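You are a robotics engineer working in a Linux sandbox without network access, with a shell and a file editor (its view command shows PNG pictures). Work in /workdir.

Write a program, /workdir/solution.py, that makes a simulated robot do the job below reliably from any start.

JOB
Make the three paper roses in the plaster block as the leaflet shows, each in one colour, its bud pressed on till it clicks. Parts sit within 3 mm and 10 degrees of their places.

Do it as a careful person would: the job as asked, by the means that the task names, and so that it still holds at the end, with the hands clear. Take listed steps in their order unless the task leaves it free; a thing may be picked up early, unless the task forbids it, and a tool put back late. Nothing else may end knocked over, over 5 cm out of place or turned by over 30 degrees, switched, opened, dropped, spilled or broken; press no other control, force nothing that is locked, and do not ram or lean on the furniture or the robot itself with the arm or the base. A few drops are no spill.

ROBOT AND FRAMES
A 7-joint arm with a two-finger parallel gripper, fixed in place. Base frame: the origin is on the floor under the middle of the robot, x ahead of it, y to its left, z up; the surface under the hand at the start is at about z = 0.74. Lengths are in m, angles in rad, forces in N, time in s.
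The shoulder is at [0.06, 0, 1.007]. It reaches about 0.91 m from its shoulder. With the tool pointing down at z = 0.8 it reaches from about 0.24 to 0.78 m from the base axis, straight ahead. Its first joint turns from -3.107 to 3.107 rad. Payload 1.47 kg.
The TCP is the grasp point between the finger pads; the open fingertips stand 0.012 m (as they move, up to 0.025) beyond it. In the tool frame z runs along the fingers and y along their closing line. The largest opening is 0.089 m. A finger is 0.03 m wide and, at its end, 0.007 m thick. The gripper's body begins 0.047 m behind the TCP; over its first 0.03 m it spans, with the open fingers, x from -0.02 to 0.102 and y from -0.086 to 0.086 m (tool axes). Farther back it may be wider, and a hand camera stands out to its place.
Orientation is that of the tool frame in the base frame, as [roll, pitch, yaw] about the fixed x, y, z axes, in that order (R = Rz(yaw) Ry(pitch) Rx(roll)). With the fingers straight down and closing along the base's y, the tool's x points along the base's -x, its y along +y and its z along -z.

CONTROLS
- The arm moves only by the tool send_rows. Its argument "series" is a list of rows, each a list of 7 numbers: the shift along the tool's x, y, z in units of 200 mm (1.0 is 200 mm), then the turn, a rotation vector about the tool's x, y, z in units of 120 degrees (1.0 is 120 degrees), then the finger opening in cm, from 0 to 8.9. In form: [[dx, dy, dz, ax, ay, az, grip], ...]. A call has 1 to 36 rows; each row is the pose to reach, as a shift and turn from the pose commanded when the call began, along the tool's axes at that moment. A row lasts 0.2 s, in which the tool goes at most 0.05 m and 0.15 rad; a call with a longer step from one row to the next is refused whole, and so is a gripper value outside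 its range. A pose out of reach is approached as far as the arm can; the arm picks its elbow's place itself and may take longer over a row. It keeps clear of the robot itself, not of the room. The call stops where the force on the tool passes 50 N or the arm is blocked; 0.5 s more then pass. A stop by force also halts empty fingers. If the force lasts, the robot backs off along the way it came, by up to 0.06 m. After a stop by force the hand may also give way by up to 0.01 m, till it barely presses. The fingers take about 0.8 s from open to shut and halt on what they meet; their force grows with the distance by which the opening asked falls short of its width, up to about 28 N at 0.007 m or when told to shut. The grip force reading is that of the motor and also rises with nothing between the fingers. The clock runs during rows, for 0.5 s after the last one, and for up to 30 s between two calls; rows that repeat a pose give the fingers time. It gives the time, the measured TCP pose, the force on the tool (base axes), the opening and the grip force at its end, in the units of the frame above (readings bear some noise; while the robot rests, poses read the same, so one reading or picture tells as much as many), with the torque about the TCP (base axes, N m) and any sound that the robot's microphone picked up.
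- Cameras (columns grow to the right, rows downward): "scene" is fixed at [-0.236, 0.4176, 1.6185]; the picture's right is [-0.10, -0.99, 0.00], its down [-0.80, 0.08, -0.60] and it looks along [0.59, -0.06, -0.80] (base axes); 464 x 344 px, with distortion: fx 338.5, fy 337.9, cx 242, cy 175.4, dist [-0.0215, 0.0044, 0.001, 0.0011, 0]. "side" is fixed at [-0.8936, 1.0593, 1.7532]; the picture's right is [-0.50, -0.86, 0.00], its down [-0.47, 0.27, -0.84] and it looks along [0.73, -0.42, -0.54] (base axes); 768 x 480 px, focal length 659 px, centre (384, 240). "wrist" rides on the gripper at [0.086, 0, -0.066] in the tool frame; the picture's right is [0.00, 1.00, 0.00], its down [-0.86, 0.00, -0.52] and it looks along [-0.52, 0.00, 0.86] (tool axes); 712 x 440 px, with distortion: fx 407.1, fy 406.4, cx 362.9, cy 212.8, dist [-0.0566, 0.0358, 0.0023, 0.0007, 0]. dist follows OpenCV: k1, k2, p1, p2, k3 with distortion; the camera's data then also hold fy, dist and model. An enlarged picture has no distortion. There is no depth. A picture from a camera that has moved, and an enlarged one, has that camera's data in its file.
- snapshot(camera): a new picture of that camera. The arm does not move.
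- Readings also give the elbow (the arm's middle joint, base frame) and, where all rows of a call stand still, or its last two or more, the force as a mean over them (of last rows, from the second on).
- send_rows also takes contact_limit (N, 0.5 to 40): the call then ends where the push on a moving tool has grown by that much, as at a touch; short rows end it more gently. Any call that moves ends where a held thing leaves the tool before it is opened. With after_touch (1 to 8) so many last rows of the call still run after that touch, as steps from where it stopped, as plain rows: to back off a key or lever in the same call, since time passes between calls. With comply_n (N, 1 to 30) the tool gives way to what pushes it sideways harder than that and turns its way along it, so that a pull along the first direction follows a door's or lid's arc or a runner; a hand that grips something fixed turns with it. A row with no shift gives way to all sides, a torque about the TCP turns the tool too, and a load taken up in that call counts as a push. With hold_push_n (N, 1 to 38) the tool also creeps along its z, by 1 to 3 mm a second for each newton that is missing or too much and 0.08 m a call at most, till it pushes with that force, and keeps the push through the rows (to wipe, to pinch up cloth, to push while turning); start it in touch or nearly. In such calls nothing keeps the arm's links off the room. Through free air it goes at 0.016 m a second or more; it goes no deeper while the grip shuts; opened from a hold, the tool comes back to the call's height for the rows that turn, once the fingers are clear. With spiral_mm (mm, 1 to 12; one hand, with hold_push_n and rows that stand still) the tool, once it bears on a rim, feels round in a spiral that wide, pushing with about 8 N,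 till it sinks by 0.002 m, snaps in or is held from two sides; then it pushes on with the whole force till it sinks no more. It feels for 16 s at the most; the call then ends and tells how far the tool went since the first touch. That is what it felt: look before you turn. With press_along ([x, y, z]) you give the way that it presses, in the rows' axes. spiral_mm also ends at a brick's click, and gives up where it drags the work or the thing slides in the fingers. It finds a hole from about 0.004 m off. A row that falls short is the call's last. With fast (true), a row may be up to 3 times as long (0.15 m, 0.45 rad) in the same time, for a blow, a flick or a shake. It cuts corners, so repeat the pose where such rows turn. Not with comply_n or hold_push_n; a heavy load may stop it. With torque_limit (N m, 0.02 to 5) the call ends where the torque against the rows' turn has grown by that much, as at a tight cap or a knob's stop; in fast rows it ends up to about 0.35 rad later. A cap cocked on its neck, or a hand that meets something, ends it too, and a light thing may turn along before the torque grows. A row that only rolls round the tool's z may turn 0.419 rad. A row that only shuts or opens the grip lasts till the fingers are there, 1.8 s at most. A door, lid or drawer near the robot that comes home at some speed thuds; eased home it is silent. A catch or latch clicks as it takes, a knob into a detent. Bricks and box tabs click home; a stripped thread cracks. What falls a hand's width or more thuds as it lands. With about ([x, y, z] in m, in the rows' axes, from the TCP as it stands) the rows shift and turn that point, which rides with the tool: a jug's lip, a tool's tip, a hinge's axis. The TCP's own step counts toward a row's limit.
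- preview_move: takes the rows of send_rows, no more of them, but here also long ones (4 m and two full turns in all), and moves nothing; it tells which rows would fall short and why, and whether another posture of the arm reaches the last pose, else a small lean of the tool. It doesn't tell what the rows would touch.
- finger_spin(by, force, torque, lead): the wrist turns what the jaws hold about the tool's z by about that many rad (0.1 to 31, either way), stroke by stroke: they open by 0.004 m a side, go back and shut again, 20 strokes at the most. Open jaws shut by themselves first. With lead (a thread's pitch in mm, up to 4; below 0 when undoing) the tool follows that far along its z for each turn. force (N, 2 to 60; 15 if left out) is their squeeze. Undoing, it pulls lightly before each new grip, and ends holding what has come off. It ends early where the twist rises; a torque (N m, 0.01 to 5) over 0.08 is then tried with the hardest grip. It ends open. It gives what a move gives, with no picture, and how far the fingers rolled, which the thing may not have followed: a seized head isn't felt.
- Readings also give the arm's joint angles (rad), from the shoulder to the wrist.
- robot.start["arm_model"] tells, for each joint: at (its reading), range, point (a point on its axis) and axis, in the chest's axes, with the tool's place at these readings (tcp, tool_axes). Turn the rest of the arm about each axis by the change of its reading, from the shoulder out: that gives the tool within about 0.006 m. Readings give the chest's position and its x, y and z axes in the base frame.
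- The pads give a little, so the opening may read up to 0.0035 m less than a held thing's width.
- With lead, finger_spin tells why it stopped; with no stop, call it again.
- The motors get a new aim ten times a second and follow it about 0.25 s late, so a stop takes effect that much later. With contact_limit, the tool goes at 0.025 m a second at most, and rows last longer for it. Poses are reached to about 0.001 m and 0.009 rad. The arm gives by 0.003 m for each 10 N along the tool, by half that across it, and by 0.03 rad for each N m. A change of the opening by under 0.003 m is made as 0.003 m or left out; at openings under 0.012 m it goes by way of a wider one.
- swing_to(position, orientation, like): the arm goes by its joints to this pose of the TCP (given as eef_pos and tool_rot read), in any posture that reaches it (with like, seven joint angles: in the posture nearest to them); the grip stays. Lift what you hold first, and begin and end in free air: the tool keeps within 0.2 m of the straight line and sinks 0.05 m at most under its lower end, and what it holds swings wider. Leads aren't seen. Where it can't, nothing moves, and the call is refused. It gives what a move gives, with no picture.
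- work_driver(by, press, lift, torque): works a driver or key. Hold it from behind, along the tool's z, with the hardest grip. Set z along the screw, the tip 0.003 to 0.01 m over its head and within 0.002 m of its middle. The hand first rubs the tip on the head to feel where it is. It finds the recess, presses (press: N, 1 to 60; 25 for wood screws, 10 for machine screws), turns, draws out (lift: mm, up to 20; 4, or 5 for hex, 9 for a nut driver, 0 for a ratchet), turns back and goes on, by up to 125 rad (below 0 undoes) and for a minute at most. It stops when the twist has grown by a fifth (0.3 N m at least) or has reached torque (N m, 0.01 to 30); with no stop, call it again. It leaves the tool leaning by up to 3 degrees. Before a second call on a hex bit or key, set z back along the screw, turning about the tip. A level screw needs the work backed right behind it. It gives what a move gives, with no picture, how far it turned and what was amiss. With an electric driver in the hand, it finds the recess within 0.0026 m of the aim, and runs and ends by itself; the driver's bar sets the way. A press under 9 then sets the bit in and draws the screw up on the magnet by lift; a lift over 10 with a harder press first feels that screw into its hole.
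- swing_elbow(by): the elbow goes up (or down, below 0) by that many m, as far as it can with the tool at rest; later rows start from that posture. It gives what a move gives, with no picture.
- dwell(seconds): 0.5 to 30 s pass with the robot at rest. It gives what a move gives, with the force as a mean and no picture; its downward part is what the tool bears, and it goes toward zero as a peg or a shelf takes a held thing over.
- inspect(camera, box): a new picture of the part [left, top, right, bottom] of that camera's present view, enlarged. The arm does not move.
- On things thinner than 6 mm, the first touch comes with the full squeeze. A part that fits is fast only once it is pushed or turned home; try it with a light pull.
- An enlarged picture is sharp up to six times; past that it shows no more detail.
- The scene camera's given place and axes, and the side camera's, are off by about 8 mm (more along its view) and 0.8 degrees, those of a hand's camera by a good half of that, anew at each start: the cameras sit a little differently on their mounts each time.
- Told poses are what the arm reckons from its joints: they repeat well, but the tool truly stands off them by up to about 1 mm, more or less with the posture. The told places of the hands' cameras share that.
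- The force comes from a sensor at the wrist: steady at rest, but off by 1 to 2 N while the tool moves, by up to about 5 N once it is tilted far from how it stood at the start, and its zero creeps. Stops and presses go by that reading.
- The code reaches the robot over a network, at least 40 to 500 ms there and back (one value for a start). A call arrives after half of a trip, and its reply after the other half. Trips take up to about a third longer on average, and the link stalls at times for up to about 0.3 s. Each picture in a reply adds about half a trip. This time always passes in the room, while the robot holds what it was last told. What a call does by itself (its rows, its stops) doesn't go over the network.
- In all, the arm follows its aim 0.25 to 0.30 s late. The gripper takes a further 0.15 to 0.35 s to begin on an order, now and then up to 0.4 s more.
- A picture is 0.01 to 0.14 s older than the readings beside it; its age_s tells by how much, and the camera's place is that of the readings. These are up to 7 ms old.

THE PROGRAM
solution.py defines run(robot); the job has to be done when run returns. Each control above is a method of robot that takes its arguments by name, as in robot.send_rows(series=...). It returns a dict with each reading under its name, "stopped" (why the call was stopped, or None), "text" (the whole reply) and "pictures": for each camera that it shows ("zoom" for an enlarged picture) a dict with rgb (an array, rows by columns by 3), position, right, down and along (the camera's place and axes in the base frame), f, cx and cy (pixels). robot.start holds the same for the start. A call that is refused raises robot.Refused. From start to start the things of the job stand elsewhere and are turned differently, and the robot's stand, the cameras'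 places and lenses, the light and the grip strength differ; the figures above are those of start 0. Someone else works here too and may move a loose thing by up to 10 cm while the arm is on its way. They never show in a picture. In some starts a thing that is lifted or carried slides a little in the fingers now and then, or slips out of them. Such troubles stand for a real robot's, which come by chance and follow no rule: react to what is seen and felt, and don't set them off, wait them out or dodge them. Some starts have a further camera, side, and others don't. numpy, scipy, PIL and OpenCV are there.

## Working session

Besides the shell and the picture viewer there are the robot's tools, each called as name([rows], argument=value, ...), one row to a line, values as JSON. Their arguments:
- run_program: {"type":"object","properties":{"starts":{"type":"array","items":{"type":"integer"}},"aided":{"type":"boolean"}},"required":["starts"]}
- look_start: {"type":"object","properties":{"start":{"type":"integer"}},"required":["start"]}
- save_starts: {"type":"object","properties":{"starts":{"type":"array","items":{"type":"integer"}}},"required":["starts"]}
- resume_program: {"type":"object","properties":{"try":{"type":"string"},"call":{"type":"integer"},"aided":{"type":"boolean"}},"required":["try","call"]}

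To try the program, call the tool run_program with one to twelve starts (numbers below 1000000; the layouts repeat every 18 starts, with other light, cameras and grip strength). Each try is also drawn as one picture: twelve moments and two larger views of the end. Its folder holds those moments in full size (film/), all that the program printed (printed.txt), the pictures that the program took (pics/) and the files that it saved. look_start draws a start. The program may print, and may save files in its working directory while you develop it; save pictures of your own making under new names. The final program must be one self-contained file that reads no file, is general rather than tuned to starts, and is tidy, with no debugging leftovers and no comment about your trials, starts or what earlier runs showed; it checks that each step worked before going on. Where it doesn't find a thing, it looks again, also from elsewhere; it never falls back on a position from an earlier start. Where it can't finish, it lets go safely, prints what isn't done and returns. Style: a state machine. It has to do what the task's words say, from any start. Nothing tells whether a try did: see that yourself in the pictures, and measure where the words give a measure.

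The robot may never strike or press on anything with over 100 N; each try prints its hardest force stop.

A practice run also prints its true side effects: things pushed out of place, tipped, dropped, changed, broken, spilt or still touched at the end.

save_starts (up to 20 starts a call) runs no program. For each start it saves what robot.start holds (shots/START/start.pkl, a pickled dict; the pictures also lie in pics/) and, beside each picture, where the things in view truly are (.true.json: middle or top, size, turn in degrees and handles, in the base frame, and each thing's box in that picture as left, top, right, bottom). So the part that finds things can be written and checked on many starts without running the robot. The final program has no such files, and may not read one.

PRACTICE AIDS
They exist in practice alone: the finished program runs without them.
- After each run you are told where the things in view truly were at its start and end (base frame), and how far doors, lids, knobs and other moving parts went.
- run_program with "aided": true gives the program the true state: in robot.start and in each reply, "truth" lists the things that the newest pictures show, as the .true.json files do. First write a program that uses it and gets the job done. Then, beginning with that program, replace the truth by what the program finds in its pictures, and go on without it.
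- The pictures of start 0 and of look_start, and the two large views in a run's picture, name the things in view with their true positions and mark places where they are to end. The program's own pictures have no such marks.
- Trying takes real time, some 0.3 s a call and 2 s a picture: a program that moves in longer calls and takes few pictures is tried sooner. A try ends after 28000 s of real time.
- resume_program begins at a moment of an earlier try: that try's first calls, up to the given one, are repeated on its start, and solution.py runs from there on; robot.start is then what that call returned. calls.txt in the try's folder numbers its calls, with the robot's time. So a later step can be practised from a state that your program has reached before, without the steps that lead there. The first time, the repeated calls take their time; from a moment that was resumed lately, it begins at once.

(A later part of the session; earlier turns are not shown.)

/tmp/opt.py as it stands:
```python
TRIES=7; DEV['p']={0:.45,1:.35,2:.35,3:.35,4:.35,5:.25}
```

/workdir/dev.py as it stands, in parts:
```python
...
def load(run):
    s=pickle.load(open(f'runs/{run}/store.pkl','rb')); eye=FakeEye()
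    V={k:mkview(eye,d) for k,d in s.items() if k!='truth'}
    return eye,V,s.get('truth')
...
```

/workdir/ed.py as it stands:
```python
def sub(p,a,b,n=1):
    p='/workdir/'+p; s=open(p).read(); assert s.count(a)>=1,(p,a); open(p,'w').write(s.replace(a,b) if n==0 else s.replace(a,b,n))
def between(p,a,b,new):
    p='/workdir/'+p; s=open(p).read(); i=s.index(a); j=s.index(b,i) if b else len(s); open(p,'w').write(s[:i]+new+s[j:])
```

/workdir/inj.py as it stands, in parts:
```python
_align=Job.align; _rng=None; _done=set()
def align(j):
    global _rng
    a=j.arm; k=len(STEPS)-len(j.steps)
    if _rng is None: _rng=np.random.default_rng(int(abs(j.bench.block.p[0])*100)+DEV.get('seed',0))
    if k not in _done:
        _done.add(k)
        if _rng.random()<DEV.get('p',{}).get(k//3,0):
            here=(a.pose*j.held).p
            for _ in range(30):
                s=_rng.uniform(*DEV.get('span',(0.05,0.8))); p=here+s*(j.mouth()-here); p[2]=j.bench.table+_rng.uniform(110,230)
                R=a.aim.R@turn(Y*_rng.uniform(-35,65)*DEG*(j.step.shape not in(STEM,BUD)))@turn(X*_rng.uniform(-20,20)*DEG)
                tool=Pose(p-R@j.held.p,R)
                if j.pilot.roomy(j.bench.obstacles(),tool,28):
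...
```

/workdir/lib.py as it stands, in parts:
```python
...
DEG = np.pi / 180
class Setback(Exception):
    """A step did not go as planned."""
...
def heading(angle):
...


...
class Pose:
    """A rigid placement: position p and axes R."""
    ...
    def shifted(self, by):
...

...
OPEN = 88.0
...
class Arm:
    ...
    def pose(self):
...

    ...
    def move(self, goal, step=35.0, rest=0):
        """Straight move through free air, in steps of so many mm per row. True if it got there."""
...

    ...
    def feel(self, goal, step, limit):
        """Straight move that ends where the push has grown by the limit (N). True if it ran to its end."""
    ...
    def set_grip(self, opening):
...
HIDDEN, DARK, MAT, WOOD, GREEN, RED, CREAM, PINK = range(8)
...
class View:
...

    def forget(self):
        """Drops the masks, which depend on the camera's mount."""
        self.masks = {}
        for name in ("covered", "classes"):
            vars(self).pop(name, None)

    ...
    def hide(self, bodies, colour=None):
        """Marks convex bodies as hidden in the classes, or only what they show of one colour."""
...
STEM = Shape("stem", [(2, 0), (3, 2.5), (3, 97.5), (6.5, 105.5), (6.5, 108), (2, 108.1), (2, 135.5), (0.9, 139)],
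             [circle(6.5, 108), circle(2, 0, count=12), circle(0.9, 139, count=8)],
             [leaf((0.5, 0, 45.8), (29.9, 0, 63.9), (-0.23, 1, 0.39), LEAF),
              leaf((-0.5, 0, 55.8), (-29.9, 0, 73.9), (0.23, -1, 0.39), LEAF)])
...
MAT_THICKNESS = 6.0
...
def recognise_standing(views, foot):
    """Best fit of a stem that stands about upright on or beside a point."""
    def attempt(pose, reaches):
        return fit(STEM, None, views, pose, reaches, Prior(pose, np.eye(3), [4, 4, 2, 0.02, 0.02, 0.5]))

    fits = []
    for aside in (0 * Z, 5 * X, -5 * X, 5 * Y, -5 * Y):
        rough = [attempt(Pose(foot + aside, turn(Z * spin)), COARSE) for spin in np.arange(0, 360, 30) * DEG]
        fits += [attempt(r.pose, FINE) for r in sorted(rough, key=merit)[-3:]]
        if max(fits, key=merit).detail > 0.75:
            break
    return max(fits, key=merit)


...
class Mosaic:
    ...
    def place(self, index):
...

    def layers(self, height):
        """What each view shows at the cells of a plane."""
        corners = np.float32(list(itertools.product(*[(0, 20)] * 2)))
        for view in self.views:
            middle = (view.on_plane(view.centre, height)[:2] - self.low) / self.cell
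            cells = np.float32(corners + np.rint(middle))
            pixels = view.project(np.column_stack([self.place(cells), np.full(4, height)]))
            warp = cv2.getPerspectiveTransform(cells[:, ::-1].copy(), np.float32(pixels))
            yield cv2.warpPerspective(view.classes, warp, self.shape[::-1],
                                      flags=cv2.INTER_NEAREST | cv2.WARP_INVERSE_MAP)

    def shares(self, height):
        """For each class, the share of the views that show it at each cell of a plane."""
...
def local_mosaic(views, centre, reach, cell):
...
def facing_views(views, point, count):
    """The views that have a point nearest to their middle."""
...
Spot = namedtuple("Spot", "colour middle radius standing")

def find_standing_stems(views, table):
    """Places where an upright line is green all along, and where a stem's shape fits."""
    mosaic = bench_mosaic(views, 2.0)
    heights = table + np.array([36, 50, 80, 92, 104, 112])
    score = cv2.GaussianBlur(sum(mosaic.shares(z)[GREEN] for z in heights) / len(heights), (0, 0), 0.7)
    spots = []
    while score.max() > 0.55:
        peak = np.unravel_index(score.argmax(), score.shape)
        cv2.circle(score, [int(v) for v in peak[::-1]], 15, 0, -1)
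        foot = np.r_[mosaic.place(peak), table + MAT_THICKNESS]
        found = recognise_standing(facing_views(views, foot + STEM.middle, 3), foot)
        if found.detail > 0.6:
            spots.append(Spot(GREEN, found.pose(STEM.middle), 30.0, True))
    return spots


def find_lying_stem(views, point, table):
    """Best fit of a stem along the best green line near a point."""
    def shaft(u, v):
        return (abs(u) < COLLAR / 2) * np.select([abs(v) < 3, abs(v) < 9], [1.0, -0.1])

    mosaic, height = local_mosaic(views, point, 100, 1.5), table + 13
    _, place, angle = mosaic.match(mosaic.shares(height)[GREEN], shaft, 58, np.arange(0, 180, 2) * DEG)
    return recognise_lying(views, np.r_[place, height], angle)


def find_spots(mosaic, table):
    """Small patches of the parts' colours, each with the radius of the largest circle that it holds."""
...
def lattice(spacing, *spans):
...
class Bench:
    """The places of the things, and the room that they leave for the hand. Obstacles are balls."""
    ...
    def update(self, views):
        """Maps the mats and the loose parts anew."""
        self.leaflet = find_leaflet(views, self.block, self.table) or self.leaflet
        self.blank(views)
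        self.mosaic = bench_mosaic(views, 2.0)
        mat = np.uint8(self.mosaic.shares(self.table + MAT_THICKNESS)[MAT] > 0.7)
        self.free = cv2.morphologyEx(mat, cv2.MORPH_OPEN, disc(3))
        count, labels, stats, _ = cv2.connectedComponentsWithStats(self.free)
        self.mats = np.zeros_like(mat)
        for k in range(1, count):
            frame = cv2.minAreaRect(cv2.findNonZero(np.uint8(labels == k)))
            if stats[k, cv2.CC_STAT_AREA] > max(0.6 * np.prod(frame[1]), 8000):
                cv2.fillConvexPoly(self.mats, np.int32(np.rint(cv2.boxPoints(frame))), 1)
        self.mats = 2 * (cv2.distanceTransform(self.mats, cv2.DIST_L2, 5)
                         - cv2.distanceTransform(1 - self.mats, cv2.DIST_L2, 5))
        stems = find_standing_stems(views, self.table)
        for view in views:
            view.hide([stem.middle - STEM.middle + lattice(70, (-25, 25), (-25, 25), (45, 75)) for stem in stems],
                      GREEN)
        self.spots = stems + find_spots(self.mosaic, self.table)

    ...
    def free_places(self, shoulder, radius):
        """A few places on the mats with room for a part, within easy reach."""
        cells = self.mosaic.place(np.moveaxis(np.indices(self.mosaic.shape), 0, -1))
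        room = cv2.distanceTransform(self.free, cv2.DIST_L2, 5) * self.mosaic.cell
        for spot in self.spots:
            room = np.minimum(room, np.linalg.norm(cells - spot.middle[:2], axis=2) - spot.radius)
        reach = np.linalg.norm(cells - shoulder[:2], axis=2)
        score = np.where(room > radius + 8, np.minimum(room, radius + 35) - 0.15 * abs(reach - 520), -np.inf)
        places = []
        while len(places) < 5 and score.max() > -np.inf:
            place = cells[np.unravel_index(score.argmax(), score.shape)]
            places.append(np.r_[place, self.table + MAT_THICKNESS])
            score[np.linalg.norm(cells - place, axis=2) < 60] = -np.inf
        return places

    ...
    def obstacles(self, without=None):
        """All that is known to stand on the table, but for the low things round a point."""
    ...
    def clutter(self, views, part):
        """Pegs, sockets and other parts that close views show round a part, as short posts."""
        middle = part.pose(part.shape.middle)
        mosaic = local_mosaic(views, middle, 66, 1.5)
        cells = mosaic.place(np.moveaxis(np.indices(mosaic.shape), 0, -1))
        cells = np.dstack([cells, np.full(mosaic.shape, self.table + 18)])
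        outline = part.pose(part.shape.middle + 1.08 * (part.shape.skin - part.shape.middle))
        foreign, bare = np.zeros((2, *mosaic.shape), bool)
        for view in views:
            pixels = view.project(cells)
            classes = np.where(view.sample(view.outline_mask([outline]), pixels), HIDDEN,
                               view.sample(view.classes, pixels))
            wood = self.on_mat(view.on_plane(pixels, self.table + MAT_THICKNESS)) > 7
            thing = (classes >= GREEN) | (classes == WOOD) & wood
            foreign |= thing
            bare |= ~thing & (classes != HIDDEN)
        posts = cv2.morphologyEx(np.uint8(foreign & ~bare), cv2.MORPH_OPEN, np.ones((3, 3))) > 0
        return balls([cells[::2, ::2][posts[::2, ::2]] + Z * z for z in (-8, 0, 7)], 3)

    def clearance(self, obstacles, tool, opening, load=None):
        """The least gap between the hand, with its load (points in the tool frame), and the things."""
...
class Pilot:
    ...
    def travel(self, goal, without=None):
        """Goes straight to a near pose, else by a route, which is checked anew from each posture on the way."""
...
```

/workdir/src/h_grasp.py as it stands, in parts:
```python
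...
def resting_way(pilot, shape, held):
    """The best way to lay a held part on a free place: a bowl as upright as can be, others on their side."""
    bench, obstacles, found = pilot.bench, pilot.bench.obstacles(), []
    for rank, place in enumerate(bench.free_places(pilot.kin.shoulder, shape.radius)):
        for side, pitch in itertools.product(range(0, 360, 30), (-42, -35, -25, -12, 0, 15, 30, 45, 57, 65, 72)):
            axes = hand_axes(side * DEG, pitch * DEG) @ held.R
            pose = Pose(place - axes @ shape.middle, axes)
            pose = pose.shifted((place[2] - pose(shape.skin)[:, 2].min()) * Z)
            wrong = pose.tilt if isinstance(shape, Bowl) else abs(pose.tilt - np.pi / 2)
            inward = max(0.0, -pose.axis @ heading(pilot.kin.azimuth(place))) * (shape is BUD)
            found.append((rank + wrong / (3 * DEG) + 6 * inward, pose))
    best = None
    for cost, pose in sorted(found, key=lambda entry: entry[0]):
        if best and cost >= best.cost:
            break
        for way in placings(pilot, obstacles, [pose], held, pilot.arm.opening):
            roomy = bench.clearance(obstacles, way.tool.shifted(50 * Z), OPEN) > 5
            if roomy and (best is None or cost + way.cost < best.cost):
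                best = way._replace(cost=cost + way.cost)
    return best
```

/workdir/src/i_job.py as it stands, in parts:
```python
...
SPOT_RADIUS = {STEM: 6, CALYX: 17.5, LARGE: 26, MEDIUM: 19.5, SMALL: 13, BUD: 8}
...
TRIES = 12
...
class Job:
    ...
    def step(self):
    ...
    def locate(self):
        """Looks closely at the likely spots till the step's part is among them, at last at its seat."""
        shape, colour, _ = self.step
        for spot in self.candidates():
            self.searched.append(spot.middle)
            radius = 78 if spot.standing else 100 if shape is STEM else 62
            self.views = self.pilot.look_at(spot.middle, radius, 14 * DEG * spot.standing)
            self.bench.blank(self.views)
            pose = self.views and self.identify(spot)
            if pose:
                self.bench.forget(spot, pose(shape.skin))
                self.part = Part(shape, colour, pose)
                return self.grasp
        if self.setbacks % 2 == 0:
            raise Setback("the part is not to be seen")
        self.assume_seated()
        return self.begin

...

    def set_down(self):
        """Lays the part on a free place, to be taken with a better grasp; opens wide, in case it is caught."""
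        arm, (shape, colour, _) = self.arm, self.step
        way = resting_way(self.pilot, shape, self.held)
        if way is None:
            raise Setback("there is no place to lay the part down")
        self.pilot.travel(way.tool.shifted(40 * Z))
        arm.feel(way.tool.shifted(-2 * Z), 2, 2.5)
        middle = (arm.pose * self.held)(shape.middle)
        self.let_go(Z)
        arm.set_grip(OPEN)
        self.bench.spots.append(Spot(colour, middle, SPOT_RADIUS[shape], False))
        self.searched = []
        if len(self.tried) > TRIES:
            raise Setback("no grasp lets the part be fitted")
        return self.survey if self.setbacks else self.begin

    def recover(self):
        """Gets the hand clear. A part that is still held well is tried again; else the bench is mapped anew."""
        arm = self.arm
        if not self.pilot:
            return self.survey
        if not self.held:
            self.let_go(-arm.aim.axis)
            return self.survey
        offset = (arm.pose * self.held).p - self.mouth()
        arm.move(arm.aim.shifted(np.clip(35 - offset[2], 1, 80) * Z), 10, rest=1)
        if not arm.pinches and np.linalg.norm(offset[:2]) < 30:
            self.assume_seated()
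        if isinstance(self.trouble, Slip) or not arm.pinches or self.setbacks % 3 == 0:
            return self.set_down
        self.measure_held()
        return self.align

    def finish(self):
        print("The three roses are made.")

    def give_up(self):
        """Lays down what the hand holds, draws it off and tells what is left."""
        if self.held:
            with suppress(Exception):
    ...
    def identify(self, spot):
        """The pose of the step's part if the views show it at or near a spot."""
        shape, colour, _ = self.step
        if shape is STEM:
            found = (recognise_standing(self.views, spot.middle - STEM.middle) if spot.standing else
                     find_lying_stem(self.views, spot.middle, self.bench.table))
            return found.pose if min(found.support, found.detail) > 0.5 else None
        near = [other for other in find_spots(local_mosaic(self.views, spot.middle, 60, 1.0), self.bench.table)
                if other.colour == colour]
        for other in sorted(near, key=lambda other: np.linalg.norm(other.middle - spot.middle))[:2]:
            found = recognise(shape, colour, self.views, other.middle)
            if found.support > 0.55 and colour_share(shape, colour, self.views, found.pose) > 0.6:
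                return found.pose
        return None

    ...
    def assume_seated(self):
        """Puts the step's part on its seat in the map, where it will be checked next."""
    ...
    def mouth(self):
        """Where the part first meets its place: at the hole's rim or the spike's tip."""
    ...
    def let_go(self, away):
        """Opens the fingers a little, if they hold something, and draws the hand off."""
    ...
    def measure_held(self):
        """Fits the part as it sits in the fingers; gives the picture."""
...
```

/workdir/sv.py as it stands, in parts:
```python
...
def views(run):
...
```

```bash
cd /workdir; python3 - <<'E'
from ed import *
between('src/e_survey.py','def find_standing_stems','def find_lying_stem','''def find_standing_stems(mosaic, table):
    """Fits of a stem where an upright line is green all along."""
    heights = table + np.array([36, 50, 80, 92, 104, 112])
    score = cv2.GaussianBlur(sum(mosaic.shares(z)[GREEN] for z in heights) / len(heights), (0, 0), 1.4 / mosaic.cell)
    places, fits = mosaic.places(), []
    while score.max() > 0.55:
        gaps = np.linalg.norm(places - places[np.unravel_index(score.argmax(), score.shape)], axis=2)
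        weights = np.where(gaps < 36, np.maximum(score - 0.8 * score.max(), 0), 0)
        foot = np.r_[np.tensordot(weights, places) / weights.sum(), table + MAT_THICKNESS]
        score[gaps < 36] = 0
        fits.append(recognise_standing(facing_views(mosaic.views, foot + STEM.middle, 3), foot))
    return [found for found in fits if found.detail > 0.6]


''')
sub('src/e_survey.py','''    def layers(self, height):''','''    def places(self):
        return self.place(np.moveaxis(np.indices(self.shape), 0, -1))

    def layers(self, height):''')
sub('src/f_bench.py','self.mosaic.place(np.moveaxis(np.indices(self.mosaic.shape), 0, -1))','self.mosaic.places()')
sub('src/f_bench.py','''        cells = mosaic.place(np.moveaxis(np.indices(mosaic.shape), 0, -1))
        cells = np.dstack([cells, np.full''','''        cells = np.dstack([mosaic.places(), np.full''')
between('src/f_bench.py','        stems = find_standing_stems','    def forget','''        stems = [found.pose for found in find_standing_stems(self.mosaic, self.table)]
        for view in views:
            view.hide([stem.p + lattice(70, (-25, 25), (-25, 25), (45, 75)) for stem in stems], GREEN)
        self.spots = [Spot(GREEN, stem(STEM.middle), 30.0, True) for stem in stems]
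        self.spots += find_spots(self.mosaic, self.table)

''')
sub('src/d_fit.py','for aside in (0 * Z, 5 * X, -5 * X, 5 * Y, -5 * Y):','for aside in [0 * Z] + [7 * heading(side * DEG) for side in range(0, 360, 60)]:')
E
cat > t_s.py <<'E'
from sv import *
import lib,sys
_r=lib.recognise_standing
for run in sys.argv[1:]:
    V=views(run); S=V[:15]
    ck=pickle.load(open(f'runs/{run}/ck.pkl','rb'))['ck']
    b=Bench(Pose(*ck[0]['block'])); out=[]
    def r(views,foot):
        f=_r(views,foot); out.append(f'{f.detail:.2f}/{np.linalg.norm((f.pose.p-foot)[:2]):.0f}'); return f
    lib.recognise_standing=r
    t=time.time(); b.update(S); print(run,sum(s.standing for s in b.spots),len(b.spots),out,round(time.time()-t))
E
python3 t_s.py 023_start0 023_start1 023_start2 023_start3 026_start10 026_start12 026_start13 026_start14 026_start4 026_start5 026_start6 026_start8
```

```text
023_start0 3 18 ['0.86/1', '0.88/1', '0.25/8', '0.24/6', '0.89/1', '0.22/10'] 11
023_start1 3 24 ['0.84/1', '0.26/10', '0.88/0', '0.24/8', '0.90/1', '0.18/12'] 11
023_start2 3 23 ['0.83/1', '0.84/1', '0.88/1', '0.25/2', '0.30/11', '0.26/4'] 11
023_start3 3 20 ['0.87/1', '0.90/1', '0.87/6', '0.21/9', '0.28/9', '0.24/9'] 13
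026_start10 3 26 ['0.89/1', '0.83/1', '0.89/2', '0.23/10', '0.24/6', '0.28/6'] 13
026_start12 3 23 ['0.80/1', '0.81/1', '0.22/6', '0.88/1', '0.26/13', '0.25/11'] 13
026_start13 3 20 ['0.81/7', '0.89/2', '0.31/9', '0.86/2', '0.23/12', '0.27/4'] 12
026_start14 3 28 ['0.79/4', '0.76/1', '0.85/2', '0.21/13', '0.25/8'] 8
026_start4 3 24 ['0.83/5', '0.87/1', '0.91/1', '0.22/10', '0.29/12', '0.31/9'] 14
026_start5 3 22 ['0.79/8', '0.86/2', '0.83/1', '0.23/7', '0.26/11', '0.21/6'] 14
026_start6 3 21 ['0.84/2', '0.88/1', '0.83/2', '0.23/10', '0.26/9', '0.25/4', '0.19/11'] 14
026_start8 3 24 ['0.86/2', '0.86/0', '0.90/1', '0.26/13', '0.21/7', '0.23/6'] 11
```

```bash
cd /workdir; python3 - <<'E'
from ed import *
between('src/i_job.py','''            found = (recognise_standing(self.views, spot.middle - STEM''','''        near = [other for other''','''            fits = find_standing_stems(mosaic, table) or [find_lying_stem(self.views, spot.middle, table)]
            found = min(fits, key=lambda found: np.linalg.norm(found.pose(STEM.middle) - spot.middle))
            return found.pose if min(found.support, found.detail) > 0.5 else None
''')
sub('src/i_job.py','''        shape, colour, _ = self.step
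        if shape is STEM:
            fits''','''        shape, colour, _ = self.step
        mosaic, table = local_mosaic(self.views, spot.middle, 60, 1.0), self.bench.table
        if shape is STEM:
            fits''')
between('src/i_job.py','''        near = [other for other in find_spots(local''','''        for other in sorted(near''','''        near = [other for other in find_spots(mosaic, table) if other.colour == colour]
''')
between('src/i_job.py','''    def set_down(self):''','''    def finish(self):''','''    def set_down(self):
        """Lays the part on a free place, to be taken anew; opens wide, since a lost one may be caught in the hand."""
        arm, (shape, colour, _), held = self.arm, self.step, self.held
        if not arm.pinches:
            self.held = None
        way = resting_way(self.pilot, shape, held)
        if way is None:
            raise Setback("there is no place to lay the part down")
        self.pilot.travel(way.tool.shifted(40 * Z))
        arm.feel(way.tool.shifted(-2 * Z), 2, 2.5)
        middle = (arm.pose * held)(shape.middle)
        self.let_go(Z)
        arm.set_grip(OPEN)
        self.bench.spots.append(Spot(colour, middle, SPOT_RADIUS[shape], False))
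        self.searched = []
        if len(self.tried) > TRIES:
            raise Setback("no grasp lets the part be fitted")
        return self.survey if self.setbacks else self.begin

    def recover(self):
        """Gets the hand clear. A part that is still held well is tried again; else the bench is mapped anew."""
        arm = self.arm
        if not self.pilot:
            return self.survey
        if not self.held:
            self.let_go(-arm.aim.axis)
            return self.survey
        offset = (arm.pose * self.held).p - self.mouth()
        arm.move(arm.aim.shifted(np.clip(35 - offset[2], 1, 80) * Z), 10, rest=1)
        if not arm.pinches and np.linalg.norm(offset[:2]) < 30:
            self.assume_seated()
        if not arm.pinches and self.step.shape is STEM:
            self.let_go(Z)
            return self.survey
        if isinstance(self.trouble, Slip) or not arm.pinches or self.setbacks % 3 == 0:
            return self.set_down
        self.measure_held()
        return self.align

''')
sub('src/h_grasp.py','bench.free_places(pilot.kin.shoulder, shape.radius)','bench.free_places(pilot.kin.shoulder, min(shape.radius, 30))')
sub('src/h_grasp.py','''            roomy = bench.clearance(obstacles, way.tool.shifted(50 * Z), OPEN) > 5
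''','''            roomy = (bench.clearance(obstacles, way.tool.shifted(50 * Z), OPEN) > 5
                     and np.all(cdist(pose(shape.skin), obstacles[:, :3]) > obstacles[:, 3]))
''')
E
cat mk.sh build.sh ck.py; echo "TRIES=7; DEV['p']={0:.4}; DEV['stop']=3" > /tmp/opt.py; ./build.sh dev_run.py inj.py /tmp/opt.py; python3 -c "import solution"
```

```text
#!/bin/bash
# mk.sh "python statements" : dev build with options
cd /workdir; echo "$1" > /tmp/opt.py; ./build.sh dev_run.py /tmp/opt.py; python3 -c "import ast;ast.parse(open('solution.py').read())"
#!/bin/bash
# build.sh [extra files] -> solution.py ; lib.py is always the plain concatenation
cd /workdir; python3 - "$@" <<'PY'
import glob,sys
parts=[open(f).read().strip('\n') for f in sorted(glob.glob('src/*.py'))]
text='\n\n\n'.join(parts)+'\n'
open('lib.py','w').write(text)
if sys.argv[1:]!=['lib']:
    open('solution.py','w').write(text+''.join('\n\n'+open(f).read() for f in sys.argv[1:]))
PY
import pickle,sys
print({k:c['call'] for k,c in pickle.load(open(f'/workdir/runs/{sys.argv[1]}/ck.pkl','rb'))['ck'].items()})
```

run_program(starts=[4,5,6,8,10,12,13,14])

```text
start 4: the program ran to its end; ended at 299 s after 179 calls; force stops 0; side effects: none; picture: runs/027_start4/film.png
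truly, at the start (base frame, m): plaster block middle [0.517, 0.006, 0.765], turned -136.0 degrees; rose stem middle [0.526, 0.411, 0.815], turned -91.0 degrees; green calyx middle [0.43, 0.322, 0.763], turned -91.0 degrees; red large petal ring middle [0.305, 0.469, 0.754], turned 133.0 degrees; red medium petal ring middle [0.459, -0.356, 0.756], turned 5.0 degrees; red small petal ring middle [0.297, 0.3, 0.756], turned 115.0 degrees; rose stem middle [0.524, 0.231, 0.815], turned -91.0 degrees; green calyx middle [0.334, 0.233, 0.763], turned -91.0 degrees; cream large petal ring middle [0.525, 0.321, 0.767], turned -91.0 degrees; cream medium petal ring middle [0.379, -0.304, 0.756], turned -9.0 degrees; cream small petal ring middle [0.467, -0.419, 0.756], turned -97.0 degrees; rose stem middle [0.557, -0.226, 0.815], turned -91.0 degrees; green calyx middle [0.554, -0.405, 0.763], turned -91.0 degrees; pink large petal ring middle [0.468, -0.275, 0.755], turned 25.0 degrees; pink medium petal ring middle [0.416, 0.436, 0.756], turned 85.0 degrees; pink small petal ring middle [0.393, -0.386, 0.756], turned 157.0 degrees
truly, at the end (base frame, m): plaster block middle [0.516, 0.006, 0.765], turned -136.0 degrees; rose stem middle [0.459, -0.051, 0.824], turned -136.0 degrees; green calyx middle [0.43, 0.322, 0.763], turned -91.0 degrees; red large petal ring middle [0.305, 0.469, 0.754], turned 133.0 degrees; red medium petal ring middle [0.459, -0.356, 0.756], turned 5.0 degrees; red small petal ring middle [0.297, 0.3, 0.756], turned 115.0 degrees; rose stem middle [0.516, 0.005, 0.824], turned -136.0 degrees; green calyx middle [0.333, 0.233, 0.763], turned -91.0 degrees; cream large petal ring middle [0.525, 0.32, 0.767], turned -91.0 degrees; cream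 medium petal ring middle [0.379, -0.304, 0.756], turned -9.0 degrees; cream small petal ring middle [0.467, -0.419, 0.756], turned -97.0 degrees; rose stem middle [0.574, 0.06, 0.825], turned -135.0 degrees; green calyx middle [0.554, -0.405, 0.763], turned -91.0 degrees; pink large petal ring middle [0.468, -0.275, 0.755], turned 25.0 degrees; pink medium petal ring middle [0.416, 0.436, 0.756], turned 85.0 degrees; pink small petal ring middle [0.393, -0.386, 0.756], turned 157.0 degrees
END left 18 calls 179 pictures 58 t 299 real 400 cpu 45

start 5: the program ran to its end; ended at 865 s after 478 calls; force stops 0; side effects: none; picture: runs/027_start5/film.png
truly, at the start (base frame, m): plaster block middle [0.478, 0.08, 0.765], turned -155.0 degrees; rose stem middle [0.566, 0.47, 0.815], turned -92.0 degrees; green calyx middle [0.467, 0.384, 0.763], turned -92.0 degrees; red large petal ring middle [0.633, 0.464, 0.75], turned -103.0 degrees; red medium petal ring middle [0.436, -0.244, 0.756], turned -91.0 degrees; red small petal ring middle [0.414, 0.381, 0.756], turned -80.0 degrees; rose stem middle [0.558, 0.29, 0.815], turned -92.0 degrees; green calyx middle [0.368, 0.298, 0.763], turned -92.0 degrees; cream large petal ring middle [0.531, 0.386, 0.755], turned -2.0 degrees; cream medium petal ring middle [0.485, -0.409, 0.756], turned -117.0 degrees; cream small petal ring middle [0.473, -0.339, 0.756], turned 85.0 degrees; rose stem middle [0.567, -0.192, 0.815], turned -93.0 degrees; green calyx middle [0.558, -0.372, 0.763], turned -93.0 degrees; pink large petal ring middle [0.373, -0.24, 0.755], turned 86.0 degrees; pink medium petal ring middle [0.366, 0.453, 0.756], turned -71.0 degrees; pink small petal ring middle [0.304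, -0.346, 0.751], turned -165.0 degrees
truly, at the end (base frame, m): plaster block middle [0.478, 0.08, 0.765], turned -155.0 degrees; rose stem middle [0.478, 0.08, 0.824], turned -155.0 degrees; green calyx middle [0.467, 0.384, 0.763], turned -92.0 degrees; red large petal ring middle [0.633, 0.464, 0.75], turned -103.0 degrees; red medium petal ring middle [0.436, -0.244, 0.756], turned -91.0 degrees; red small petal ring middle [0.414, 0.381, 0.756], turned -80.0 degrees; rose stem middle [0.514, 0.23, 0.75], turned -16.0 degrees; green calyx middle [0.368, 0.298, 0.763], turned -92.0 degrees; cream large petal ring middle [0.531, 0.386, 0.755], turned -2.0 degrees; cream medium petal ring middle [0.485, -0.409, 0.756], turned -117.0 degrees; cream small petal ring middle [0.473, -0.339, 0.756], turned 85.0 degrees; rose stem middle [0.551, 0.113, 0.824], turned -155.0 degrees; green calyx middle [0.558, -0.372, 0.763], turned -93.0 degrees; pink large petal ring middle [0.373, -0.24, 0.755], turned 86.0 degrees; pink medium petal ring middle [0.366, 0.453, 0.756], turned -71.0 degrees; pink small petal ring middle [0.304, -0.346, 0.751], turned -165.0 degrees
SETBACK 2:align stem call 127: INJECTED drop at [477 162 918]
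SETBACK 2:verify stem call 166: the part is not on its place
SETBACK 2:grasp stem call 211: the fingers met something on the way to the part
SETBACK 2:verify stem call 268: the part is not on its place
SETBACK 2:locate stem call 318: the part is not to be seen
SETBACK 2:verify stem call 373: the part is not on its place
SETBACK 2:locate stem call 423: the part is not to be seen
SETBACK 2:verify stem call 477: the part is not on its place
Stopped because the part is not on its place. Not done: stem of the pink rose, calyx of the red rose, calyx of the cream rose, calyx of the pink rose, large ring of the red rose, large ring of the cream rose, large ring of the pink rose, medium ring of the red rose, medium ring of the cream rose, medium ring of the pink rose, small ring of the red rose, small ring of the cream rose, small ring of the pink rose, bud of the red rose, bud of the cream rose, bud of the pink rose, check of the red rose, check of the cream rose, check of the pink rose.
END left 19 calls 478 pictures 190 t 865 real 1066 cpu 203

start 6: the program ran to its end; ended at 1034 s after 527 calls; force stops 0; side effects: none; picture: runs/027_start6/film.png
truly, at the start (base frame, m): plaster block middle [0.495, -0.036, 0.765], turned 152.0 degrees; rose stem middle [0.548, 0.381, 0.815], turned -92.0 degrees; green calyx middle [0.45, 0.294, 0.763], turned -92.0 degrees; red large petal ring middle [0.604, 0.151, 0.752], turned 63.0 degrees; red medium petal ring middle [0.59, -0.272, 0.756], turned -17.0 degrees; red small petal ring middle [0.41, 0.235, 0.756], turned -18.0 degrees; rose stem middle [0.542, 0.201, 0.815], turned -92.0 degrees; green calyx middle [0.352, 0.207, 0.763], turned -92.0 degrees; cream large petal ring middle [0.545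, 0.291, 0.767], turned -92.0 degrees; cream medium petal ring middle [0.366, -0.25, 0.756], turned 172.0 degrees; cream small petal ring middle [0.481, -0.327, 0.756], turned -146.0 degrees; rose stem middle [0.545, -0.19, 0.815], turned -89.0 degrees; green calyx middle [0.548, -0.37, 0.763], turned -89.0 degrees; pink large petal ring middle [0.355, -0.342, 0.755], turned 53.0 degrees; pink medium petal ring middle [0.391, 0.31, 0.756], turned -8.0 degrees; pink small petal ring middle [0.513, -0.443, 0.752], turned -179.0 degrees
truly, at the end (base frame, m): plaster block middle [0.495, -0.036, 0.765], turned 152.0 degrees; rose stem middle [0.515, 0.347, 0.754], turned 165.0 degrees; green calyx middle [0.451, 0.291, 0.763], turned -92.0 degrees; red large petal ring middle [0.606, 0.148, 0.751], turned 70.0 degrees; red medium petal ring middle [0.59, -0.272, 0.756], turned -17.0 degrees; red small petal ring middle [0.411, 0.232, 0.756], turned -18.0 degrees; rose stem middle [0.495, -0.036, 0.824], turned -28.0 degrees; green calyx middle [0.352, 0.205, 0.763], turned -93.0 degrees; cream large petal ring middle [0.556, 0.267, 0.758], turned 12.0 degrees; cream medium petal ring middle [0.366, -0.25, 0.756], turned 172.0 degrees; cream small petal ring middle [0.481, -0.327, 0.756], turned -146.0 degrees; rose stem middle [0.424, 0.001, 0.824], turned -28.0 degrees; green calyx middle [0.548, -0.37, 0.763], turned -89.0 degrees; pink large petal ring middle [0.355, -0.342, 0.755], turned 53.0 degrees; pink medium petal ring middle [0.392, 0.308, 0.756], turned -8.0 degrees; pink small petal ring middle [0.513, -0.443, 0.752], turned -179.0 degrees
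SETBACK 1:align stem call 94: INJECTED drop at [537 293 907]
SETBACK 1:grasp stem call 133: the fingers can't get at the part
SETBACK 2:grasp stem call 209: the fingers can't get at the part
SETBACK 2:grasp stem call 247: the fingers can't get at the part
SETBACK 2:grasp stem call 297: the fingers met something on the way to the part
SETBACK 2:grasp stem call 338: the fingers can't get at the part
SETBACK 2:grasp stem call 381: the fingers can't get at the part
SETBACK 2:grasp stem call 436: the fingers met something on the way to the part
SETBACK 2:grasp stem call 475: the fingers can't get at the part
SETBACK 2:grasp stem call 526: the fingers met something on the way to the part
Stopped because the fingers met something on the way to the part. Not done: stem of the pink rose, calyx of the red rose, calyx of the cream rose, calyx of the pink rose, large ring of the red rose, large ring of the cream rose, large ring of the pink rose, medium ring of the red rose, medium ring of the cream rose, medium ring of the pink rose, small ring of the red rose, small ring of the cream rose, small ring of the pink rose, bud of the red rose, bud of the cream rose, bud of the pink rose, check of the red rose, check of the cream rose, check of the pink rose.
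END left 19 calls 527 pictures 210 t 1033 real 1196 cpu 208

start 8: the program ran to its end; ended at 897 s after 567 calls; force stops 0; side effects: none; picture: runs/027_start8/film.png
truly, at the start (base frame, m): plaster block middle [0.491, -0.032, 0.765], turned -7.0 degrees; rose stem middle [0.531, 0.372, 0.815], turned -92.0 degrees; green calyx middle [0.433, 0.285, 0.763], turned -92.0 degrees; red large petal ring middle [0.469, 0.156, 0.755], turned -1.0 degrees; red medium petal ring middle [0.612, -0.467, 0.753], turned 95.0 degrees; red small petal ring middle [0.571, 0.145, 0.756], turned 105.0 degrees; rose stem middle [0.524, 0.192, 0.815], turned -92.0 degrees; green calyx middle [0.335, 0.199, 0.763], turned -92.0 degrees; cream large petal ring middle [0.528, 0.282, 0.767], turned -92.0 degrees; cream medium petal ring middle [0.482, -0.444, 0.756], turned -155.0 degrees; cream small petal ring middle [0.588, -0.306, 0.756], turned 52.0 degrees; rose stem middle [0.539, -0.282, 0.815], turned -87.0 degrees; green calyx middle [0.548, -0.462, 0.763], turned -87.0 degrees; pink large petal ring middle [0.337, -0.345, 0.755], turned 149.0 degrees; pink medium petal ring middle [0.361, 0.295, 0.756], turned 174.0 degrees; pink small petal ring middle [0.347, -0.504, 0.756], turned -21.0 degrees
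truly, at the end (base frame, m): plaster block middle [0.491, -0.032, 0.765], turned -7.0 degrees; rose stem middle [0.491, -0.032, 0.824], turned -7.0 degrees; green calyx middle [0.433, 0.285, 0.763], turned -92.0 degrees; red large petal ring middle [0.464, 0.156, 0.755], turned 16.0 degrees; red medium petal ring middle [0.612, -0.467, 0.753], turned 95.0 degrees; red small petal ring middle [0.571, 0.145, 0.756], turned 105.0 degrees; rose stem middle [0.507, 0.151, 0.752], turned -140.0 degrees; green calyx middle [0.335, 0.199, 0.763], turned -92.0 degrees; cream large petal ring middle [0.528, 0.282, 0.767], turned -92.0 degrees; cream medium petal ring middle [0.482, -0.444, 0.756], turned -155.0 degrees; cream small petal ring middle [0.588, -0.306, 0.756], turned 52.0 degrees; rose stem middle [0.412, -0.022, 0.824], turned -7.0 degrees; green calyx middle [0.548, -0.462, 0.763], turned -87.0 degrees; pink large petal ring middle [0.337, -0.345, 0.755], turned 149.0 degrees; pink medium petal ring middle [0.361, 0.295, 0.756], turned 174.0 degrees; pink small petal ring middle [0.347, -0.504, 0.756], turned -21.0 degrees
SETBACK 1:align stem call 96: INJECTED drop at [503  48 896]
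SETBACK 2:grasp stem call 178: the fingers met something on the way to the part
SETBACK 2:grasp stem call 225: the fingers met something on the way to the part
SETBACK 2:grasp stem call 273: the fingers met something on the way to the part
SETBACK 2:grasp stem call 338: the fingers met something on the way to the part
SETBACK 2:align stem call 406: INJECTED drop at [500  59 912]
SETBACK 2:grasp stem call 461: the fingers can't get at the part
SETBACK 2:locate stem call 511: the part is not to be seen
SETBACK 2:verify stem call 566: the part is not on its place
Stopped because the part is not on its place. Not done: stem of the pink rose, calyx of the red rose, calyx of the cream rose, calyx of the pink rose, large ring of the red rose, large ring of the cream rose, large ring of the pink rose, medium ring of the red rose, medium ring of the cream rose, medium ring of the pink rose, small ring of the red rose, small ring of the cream rose, small ring of the pink rose, bud of the red rose, bud of the cream rose, bud of the pink rose, check of the red rose, check of the cream rose, check of the pink rose.
END left 19 calls 567 pictures 214 t 897 real 1149 cpu 205

start 10: the program ran to its end; ended at 194 s after 137 calls; force stops 0; side effects: none; picture: runs/027_start10/film.png
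truly, at the start (base frame, m): plaster block middle [0.526, 0.109, 0.765], turned -111.0 degrees; rose stem middle [0.524, 0.497, 0.815], turned -89.0 degrees; green calyx middle [0.431, 0.405, 0.763], turned -89.0 degrees; red large petal ring middle [0.433, 0.315, 0.767], turned -89.0 degrees; red medium petal ring middle [0.457, -0.137, 0.759], turned 35.0 degrees; red small petal ring middle [0.284, 0.311, 0.756], turned -168.0 degrees; rose stem middle [0.528, 0.317, 0.815], turned -89.0 degrees; green calyx middle [0.338, 0.313, 0.763], turned -89.0 degrees; cream large petal ring middle [0.402, 0.491, 0.756], turned -122.0 degrees; cream medium petal ring middle [0.312, -0.318, 0.756], turned -114.0 degrees; cream small petal ring middle [0.327, -0.106, 0.756], turned -90.0 degrees; rose stem middle [0.564, -0.141, 0.815], turned -99.0 degrees; green calyx middle [0.535, -0.319, 0.763], turned -99.0 degrees; pink large petal ring middle [0.459, -0.239, 0.756], turned -134.0 degrees; pink medium petal ring middle [0.274, 0.39, 0.753], turned 77.0 degrees; pink small petal ring middle [0.386, -0.343, 0.756], turned 40.0 degrees
truly, at the end (base frame, m): plaster block middle [0.526, 0.109, 0.765], turned -111.0 degrees; rose stem middle [0.526, 0.109, 0.824], turned -112.0 degrees; green calyx middle [0.431, 0.405, 0.763], turned -89.0 degrees; red large petal ring middle [0.433, 0.315, 0.767], turned -89.0 degrees; red medium petal ring middle [0.457, -0.137, 0.759], turned 35.0 degrees; red small petal ring middle [0.284, 0.311, 0.756], turned -168.0 degrees; rose stem middle [0.497, 0.034, 0.824], turned -111.0 degrees; green calyx middle [0.338, 0.313, 0.763], turned -89.0 degrees; cream large petal ring middle [0.402, 0.491, 0.756], turned -122.0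 degrees; cream medium petal ring middle [0.312, -0.318, 0.756], turned -114.0 degrees; cream small petal ring middle [0.327, -0.106, 0.756], turned -90.0 degrees; rose stem middle [0.555, 0.184, 0.824], turned -111.0 degrees; green calyx middle [0.535, -0.319, 0.763], turned -99.0 degrees; pink large petal ring middle [0.459, -0.239, 0.756], turned -134.0 degrees; pink medium petal ring middle [0.274, 0.39, 0.753], turned 77.0 degrees; pink small petal ring middle [0.386, -0.343, 0.756], turned 40.0 degrees
END left 18 calls 137 pictures 49 t 194 real 281 cpu 40

start 12: the program ran to its end; ended at 221 s after 141 calls; force stops 0; side effects: none; picture: runs/027_start12/film.png
truly, at the start (base frame, m): plaster block middle [0.428, 0.384, 0.765], turned -103.0 degrees; rose stem middle [0.203, 0.68, 0.815], turned -42.0 degrees; green calyx middle [0.206, 0.55, 0.763], turned -42.0 degrees; red large petal ring middle [0.079, 0.583, 0.755], turned -39.0 degrees; red medium petal ring middle [0.707, -0.027, 0.754], turned -137.0 degrees; red small petal ring middle [0.257, 0.692, 0.756], turned -147.0 degrees; rose stem middle [0.336, 0.559, 0.815], turned -42.0 degrees; green calyx middle [0.208, 0.419, 0.763], turned -42.0 degrees; cream large petal ring middle [0.257, 0.596, 0.756], turned 135.0 degrees; cream medium petal ring middle [0.49, 0.133, 0.756], turned 76.0 degrees; cream small petal ring middle [0.637, 0.182, 0.756], turned -124.0 degrees; rose stem middle [0.626, 0.267, 0.815], turned -36.0 degrees; green calyx middle [0.773, 0.162, 0.763], turned -36.0 degrees; pink large petal ring middle [0.672, 0.315, 0.751], turned 153.0 degrees; pink medium petal ring middle [0.157, 0.644, 0.756], turned 172.0 degrees; pink small petal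 ring middle [0.556, 0.078, 0.756], turned 87.0 degrees
truly, at the end (base frame, m): plaster block middle [0.428, 0.384, 0.765], turned -103.0 degrees; rose stem middle [0.41, 0.306, 0.824], turned -102.0 degrees; green calyx middle [0.206, 0.55, 0.763], turned -42.0 degrees; red large petal ring middle [0.079, 0.583, 0.755], turned -39.0 degrees; red medium petal ring middle [0.707, -0.027, 0.754], turned -137.0 degrees; red small petal ring middle [0.257, 0.692, 0.756], turned -147.0 degrees; rose stem middle [0.428, 0.383, 0.824], turned -103.0 degrees; green calyx middle [0.208, 0.419, 0.763], turned -42.0 degrees; cream large petal ring middle [0.257, 0.596, 0.756], turned 135.0 degrees; cream medium petal ring middle [0.49, 0.133, 0.756], turned 76.0 degrees; cream small petal ring middle [0.637, 0.182, 0.756], turned -124.0 degrees; rose stem middle [0.446, 0.462, 0.824], turned -103.0 degrees; green calyx middle [0.773, 0.162, 0.763], turned -36.0 degrees; pink large petal ring middle [0.672, 0.315, 0.751], turned 153.0 degrees; pink medium petal ring middle [0.157, 0.644, 0.756], turned 172.0 degrees; pink small petal ring middle [0.556, 0.078, 0.756], turned 87.0 degrees
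END left 18 calls 141 pictures 49 t 220 real 302 cpu 39

start 13: the program ran to its end; ended at 909 s after 494 calls; force stops 0; side effects: none; picture: runs/027_start13/film.png
truly, at the start (base frame, m): plaster block middle [0.469, 0.003, 0.765], turned -40.0 degrees; rose stem middle [0.569, 0.417, 0.815], turned -100.0 degrees; green calyx middle [0.46, 0.344, 0.763], turned -100.0 degrees; red large petal ring middle [0.47, 0.226, 0.755], turned 55.0 degrees; red medium petal ring middle [0.619, -0.329, 0.754], turned 29.0 degrees; red small petal ring middle [0.389, 0.488, 0.756], turned 128.0 degrees; rose stem middle [0.539, 0.239, 0.815], turned -100.0 degrees; green calyx middle [0.352, 0.271, 0.763], turned -100.0 degrees; cream large petal ring middle [0.554, 0.328, 0.767], turned -100.0 degrees; cream medium petal ring middle [0.526, -0.35, 0.756], turned 110.0 degrees; cream small petal ring middle [0.457, -0.356, 0.756], turned -146.0 degrees; rose stem middle [0.567, -0.251, 0.815], turned -98.0 degrees; green calyx middle [0.544, -0.43, 0.763], turned -98.0 degrees; pink large petal ring middle [0.473, -0.239, 0.767], turned -98.0 degrees; pink medium petal ring middle [0.598, 0.194, 0.751], turned 25.0 degrees; pink small petal ring middle [0.343, -0.292, 0.756], turned 176.0 degrees
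truly, at the end (base frame, m): plaster block middle [0.469, 0.003, 0.765], turned -40.0 degrees; rose stem middle [0.497, 0.322, 0.754], turned 22.0 degrees; green calyx middle [0.46, 0.345, 0.763], turned -108.0 degrees; red large petal ring middle [0.469, 0.226, 0.755], turned 55.0 degrees; red medium petal ring middle [0.619, -0.329, 0.754], turned 29.0 degrees; red small petal ring middle [0.389, 0.488, 0.756], turned 127.0 degrees; rose stem middle [0.469, 0.003, 0.824], turned -39.0 degrees; green calyx middle [0.351, 0.271, 0.763], turned -100.0 degrees; cream large petal ring middle [0.545, 0.317, 0.762], turned -107.0 degrees; cream medium petal ring middle [0.526, -0.35, 0.756], turned 110.0 degrees; cream small petal ring middle [0.457, -0.356, 0.756], turned -146.0 degrees; rose stem middle [0.408, 0.054, 0.824], turned -40.0 degrees; green calyx middle [0.544, -0.43, 0.763], turned -98.0 degrees; pink large petal ring middle [0.473, -0.239, 0.767], turned -98.0 degrees; pink medium petal ring middle [0.598, 0.194, 0.751], turned 25.0 degrees; pink small petal ring middle [0.343, -0.292, 0.756], turned 176.0 degrees
SETBACK 1:align stem call 94: INJECTED drop at [555 362 926]
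SETBACK 1:grasp stem call 133: the fingers can't get at the part
SETBACK 2:grasp stem call 210: the fingers can't get at the part
SETBACK 2:grasp stem call 249: the fingers can't get at the part
SETBACK 2:grasp stem call 287: the fingers can't get at the part
SETBACK 2:grasp stem call 326: the fingers can't get at the part
SETBACK 2:grasp stem call 365: the fingers can't get at the part
SETBACK 2:grasp stem call 404: the fingers can't get at the part
SETBACK 2:grasp stem call 455: the fingers can't get at the part
SETBACK 2:grasp stem call 493: the fingers can't get at the part
Stopped because the fingers can't get at the part. Not done: stem of the pink rose, calyx of the red rose, calyx of the cream rose, calyx of the pink rose, large ring of the red rose, large ring of the cream rose, large ring of the pink rose, medium ring of the red rose, medium ring of the cream rose, medium ring of the pink rose, small ring of the red rose, small ring of the cream rose, small ring of the pink rose, bud of the red rose, bud of the cream rose, bud of the pink rose, check of the red rose, check of the cream rose, check of the pink rose.
END left 19 calls 494 pictures 201 t 908 real 1157 cpu 251

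start 14: the program ran to its end; ended at 744 s after 501 calls; force stops 0; side effects: none; picture: runs/027_start14/film.png
truly, at the start (base frame, m): plaster block middle [0.434, -0.057, 0.765], turned 4.0 degrees; rose stem middle [0.513, 0.322, 0.815], turned -104.0 degrees; green calyx middle [0.399, 0.258, 0.763], turned -104.0 degrees; red large petal ring middle [0.403, 0.151, 0.755], turned -17.0 degrees; red medium petal ring middle [0.536, -0.246, 0.756], turned -92.0 degrees; red small petal ring middle [0.373, 0.374, 0.756], turned -141.0 degrees; rose stem middle [0.469, 0.147, 0.815], turned -104.0 degrees; green calyx middle [0.285, 0.193, 0.763], turned -104.0 degrees; cream large petal ring middle [0.491, 0.235, 0.767], turned -104.0 degrees; cream medium petal ring middle [0.294, -0.366, 0.756], turned 105.0 degrees; cream small petal ring middle [0.388, -0.269, 0.756], turned 141.0 degrees; rose stem middle [0.493, -0.25, 0.815], turned -90.0 degrees; green calyx middle [0.493, -0.43, 0.763], turned -90.0 degrees; pink large petal ring middle [0.4, -0.444, 0.756], turned 30.0 degrees; pink medium petal ring middle [0.252, 0.319, 0.753], turned -36.0 degrees; pink small petal ring middle [0.265, -0.44, 0.756], turned -149.0 degrees
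truly, at the end (base frame, m): plaster block middle [0.434, -0.057, 0.765], turned 4.0 degrees; rose stem middle [0.434, -0.057, 0.824], turned -175.0 degrees; green calyx middle [0.399, 0.258, 0.763], turned -104.0 degrees; red large petal ring middle [0.403, 0.151, 0.755], turned -17.0 degrees; red medium petal ring middle [0.536, -0.246, 0.756], turned -92.0 degrees; red small petal ring middle [0.373, 0.374, 0.756], turned -141.0 degrees; rose stem middle [0.514, -0.05, 0.824], turned -175.0 degrees; green calyx middle [0.285, 0.193, 0.763], turned -104.0 degrees; cream large petal ring middle [0.491, 0.235, 0.767], turned -104.0 degrees; cream medium petal ring middle [0.294, -0.366, 0.756], turned 105.0 degrees; cream small petal ring middle [0.388, -0.269, 0.756], turned 141.0 degrees; rose stem middle [0.526, -0.153, 0.748], turned -29.0 degrees; green calyx middle [0.493, -0.43, 0.763], turned -90.0 degrees; pink large petal ring middle [0.4, -0.444, 0.756], turned 30.0 degrees; pink medium petal ring middle [0.252, 0.319, 0.753], turned -36.0 degrees; pink small petal ring middle [0.265, -0.44, 0.756], turned -149.0 degrees
SETBACK 0:align stem call 64: INJECTED drop at [ 496 -215  949]
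SETBACK 2:grasp stem call 168: the fingers can't get at the part
SETBACK 2:grasp stem call 206: the fingers can't get at the part
SETBACK 2:grasp stem call 243: the fingers can't get at the part
SETBACK 2:verify stem call 299: the part is not on its place
SETBACK 2:grasp stem call 339: the fingers can't get at the part
SETBACK 2:grasp stem call 392: the fingers can't get at the part
SETBACK 2:grasp stem call 447: the fingers can't get at the part
SETBACK 2:grasp stem call 500: the fingers can't get at the part
Stopped because the fingers can't get at the part. Not done: stem of the pink rose, calyx of the red rose, calyx of the cream rose, calyx of the pink rose, large ring of the red rose, large ring of the cream rose, large ring of the pink rose, medium ring of the red rose, medium ring of the cream rose, medium ring of the pink rose, small ring of the red rose, small ring of the cream rose, small ring of the pink rose, bud of the red rose, bud of the cream rose, bud of the pink rose, check of the red rose, check of the cream rose, check of the pink rose.
END left 19 calls 501 pictures 204 t 744 real 979 cpu 203
```

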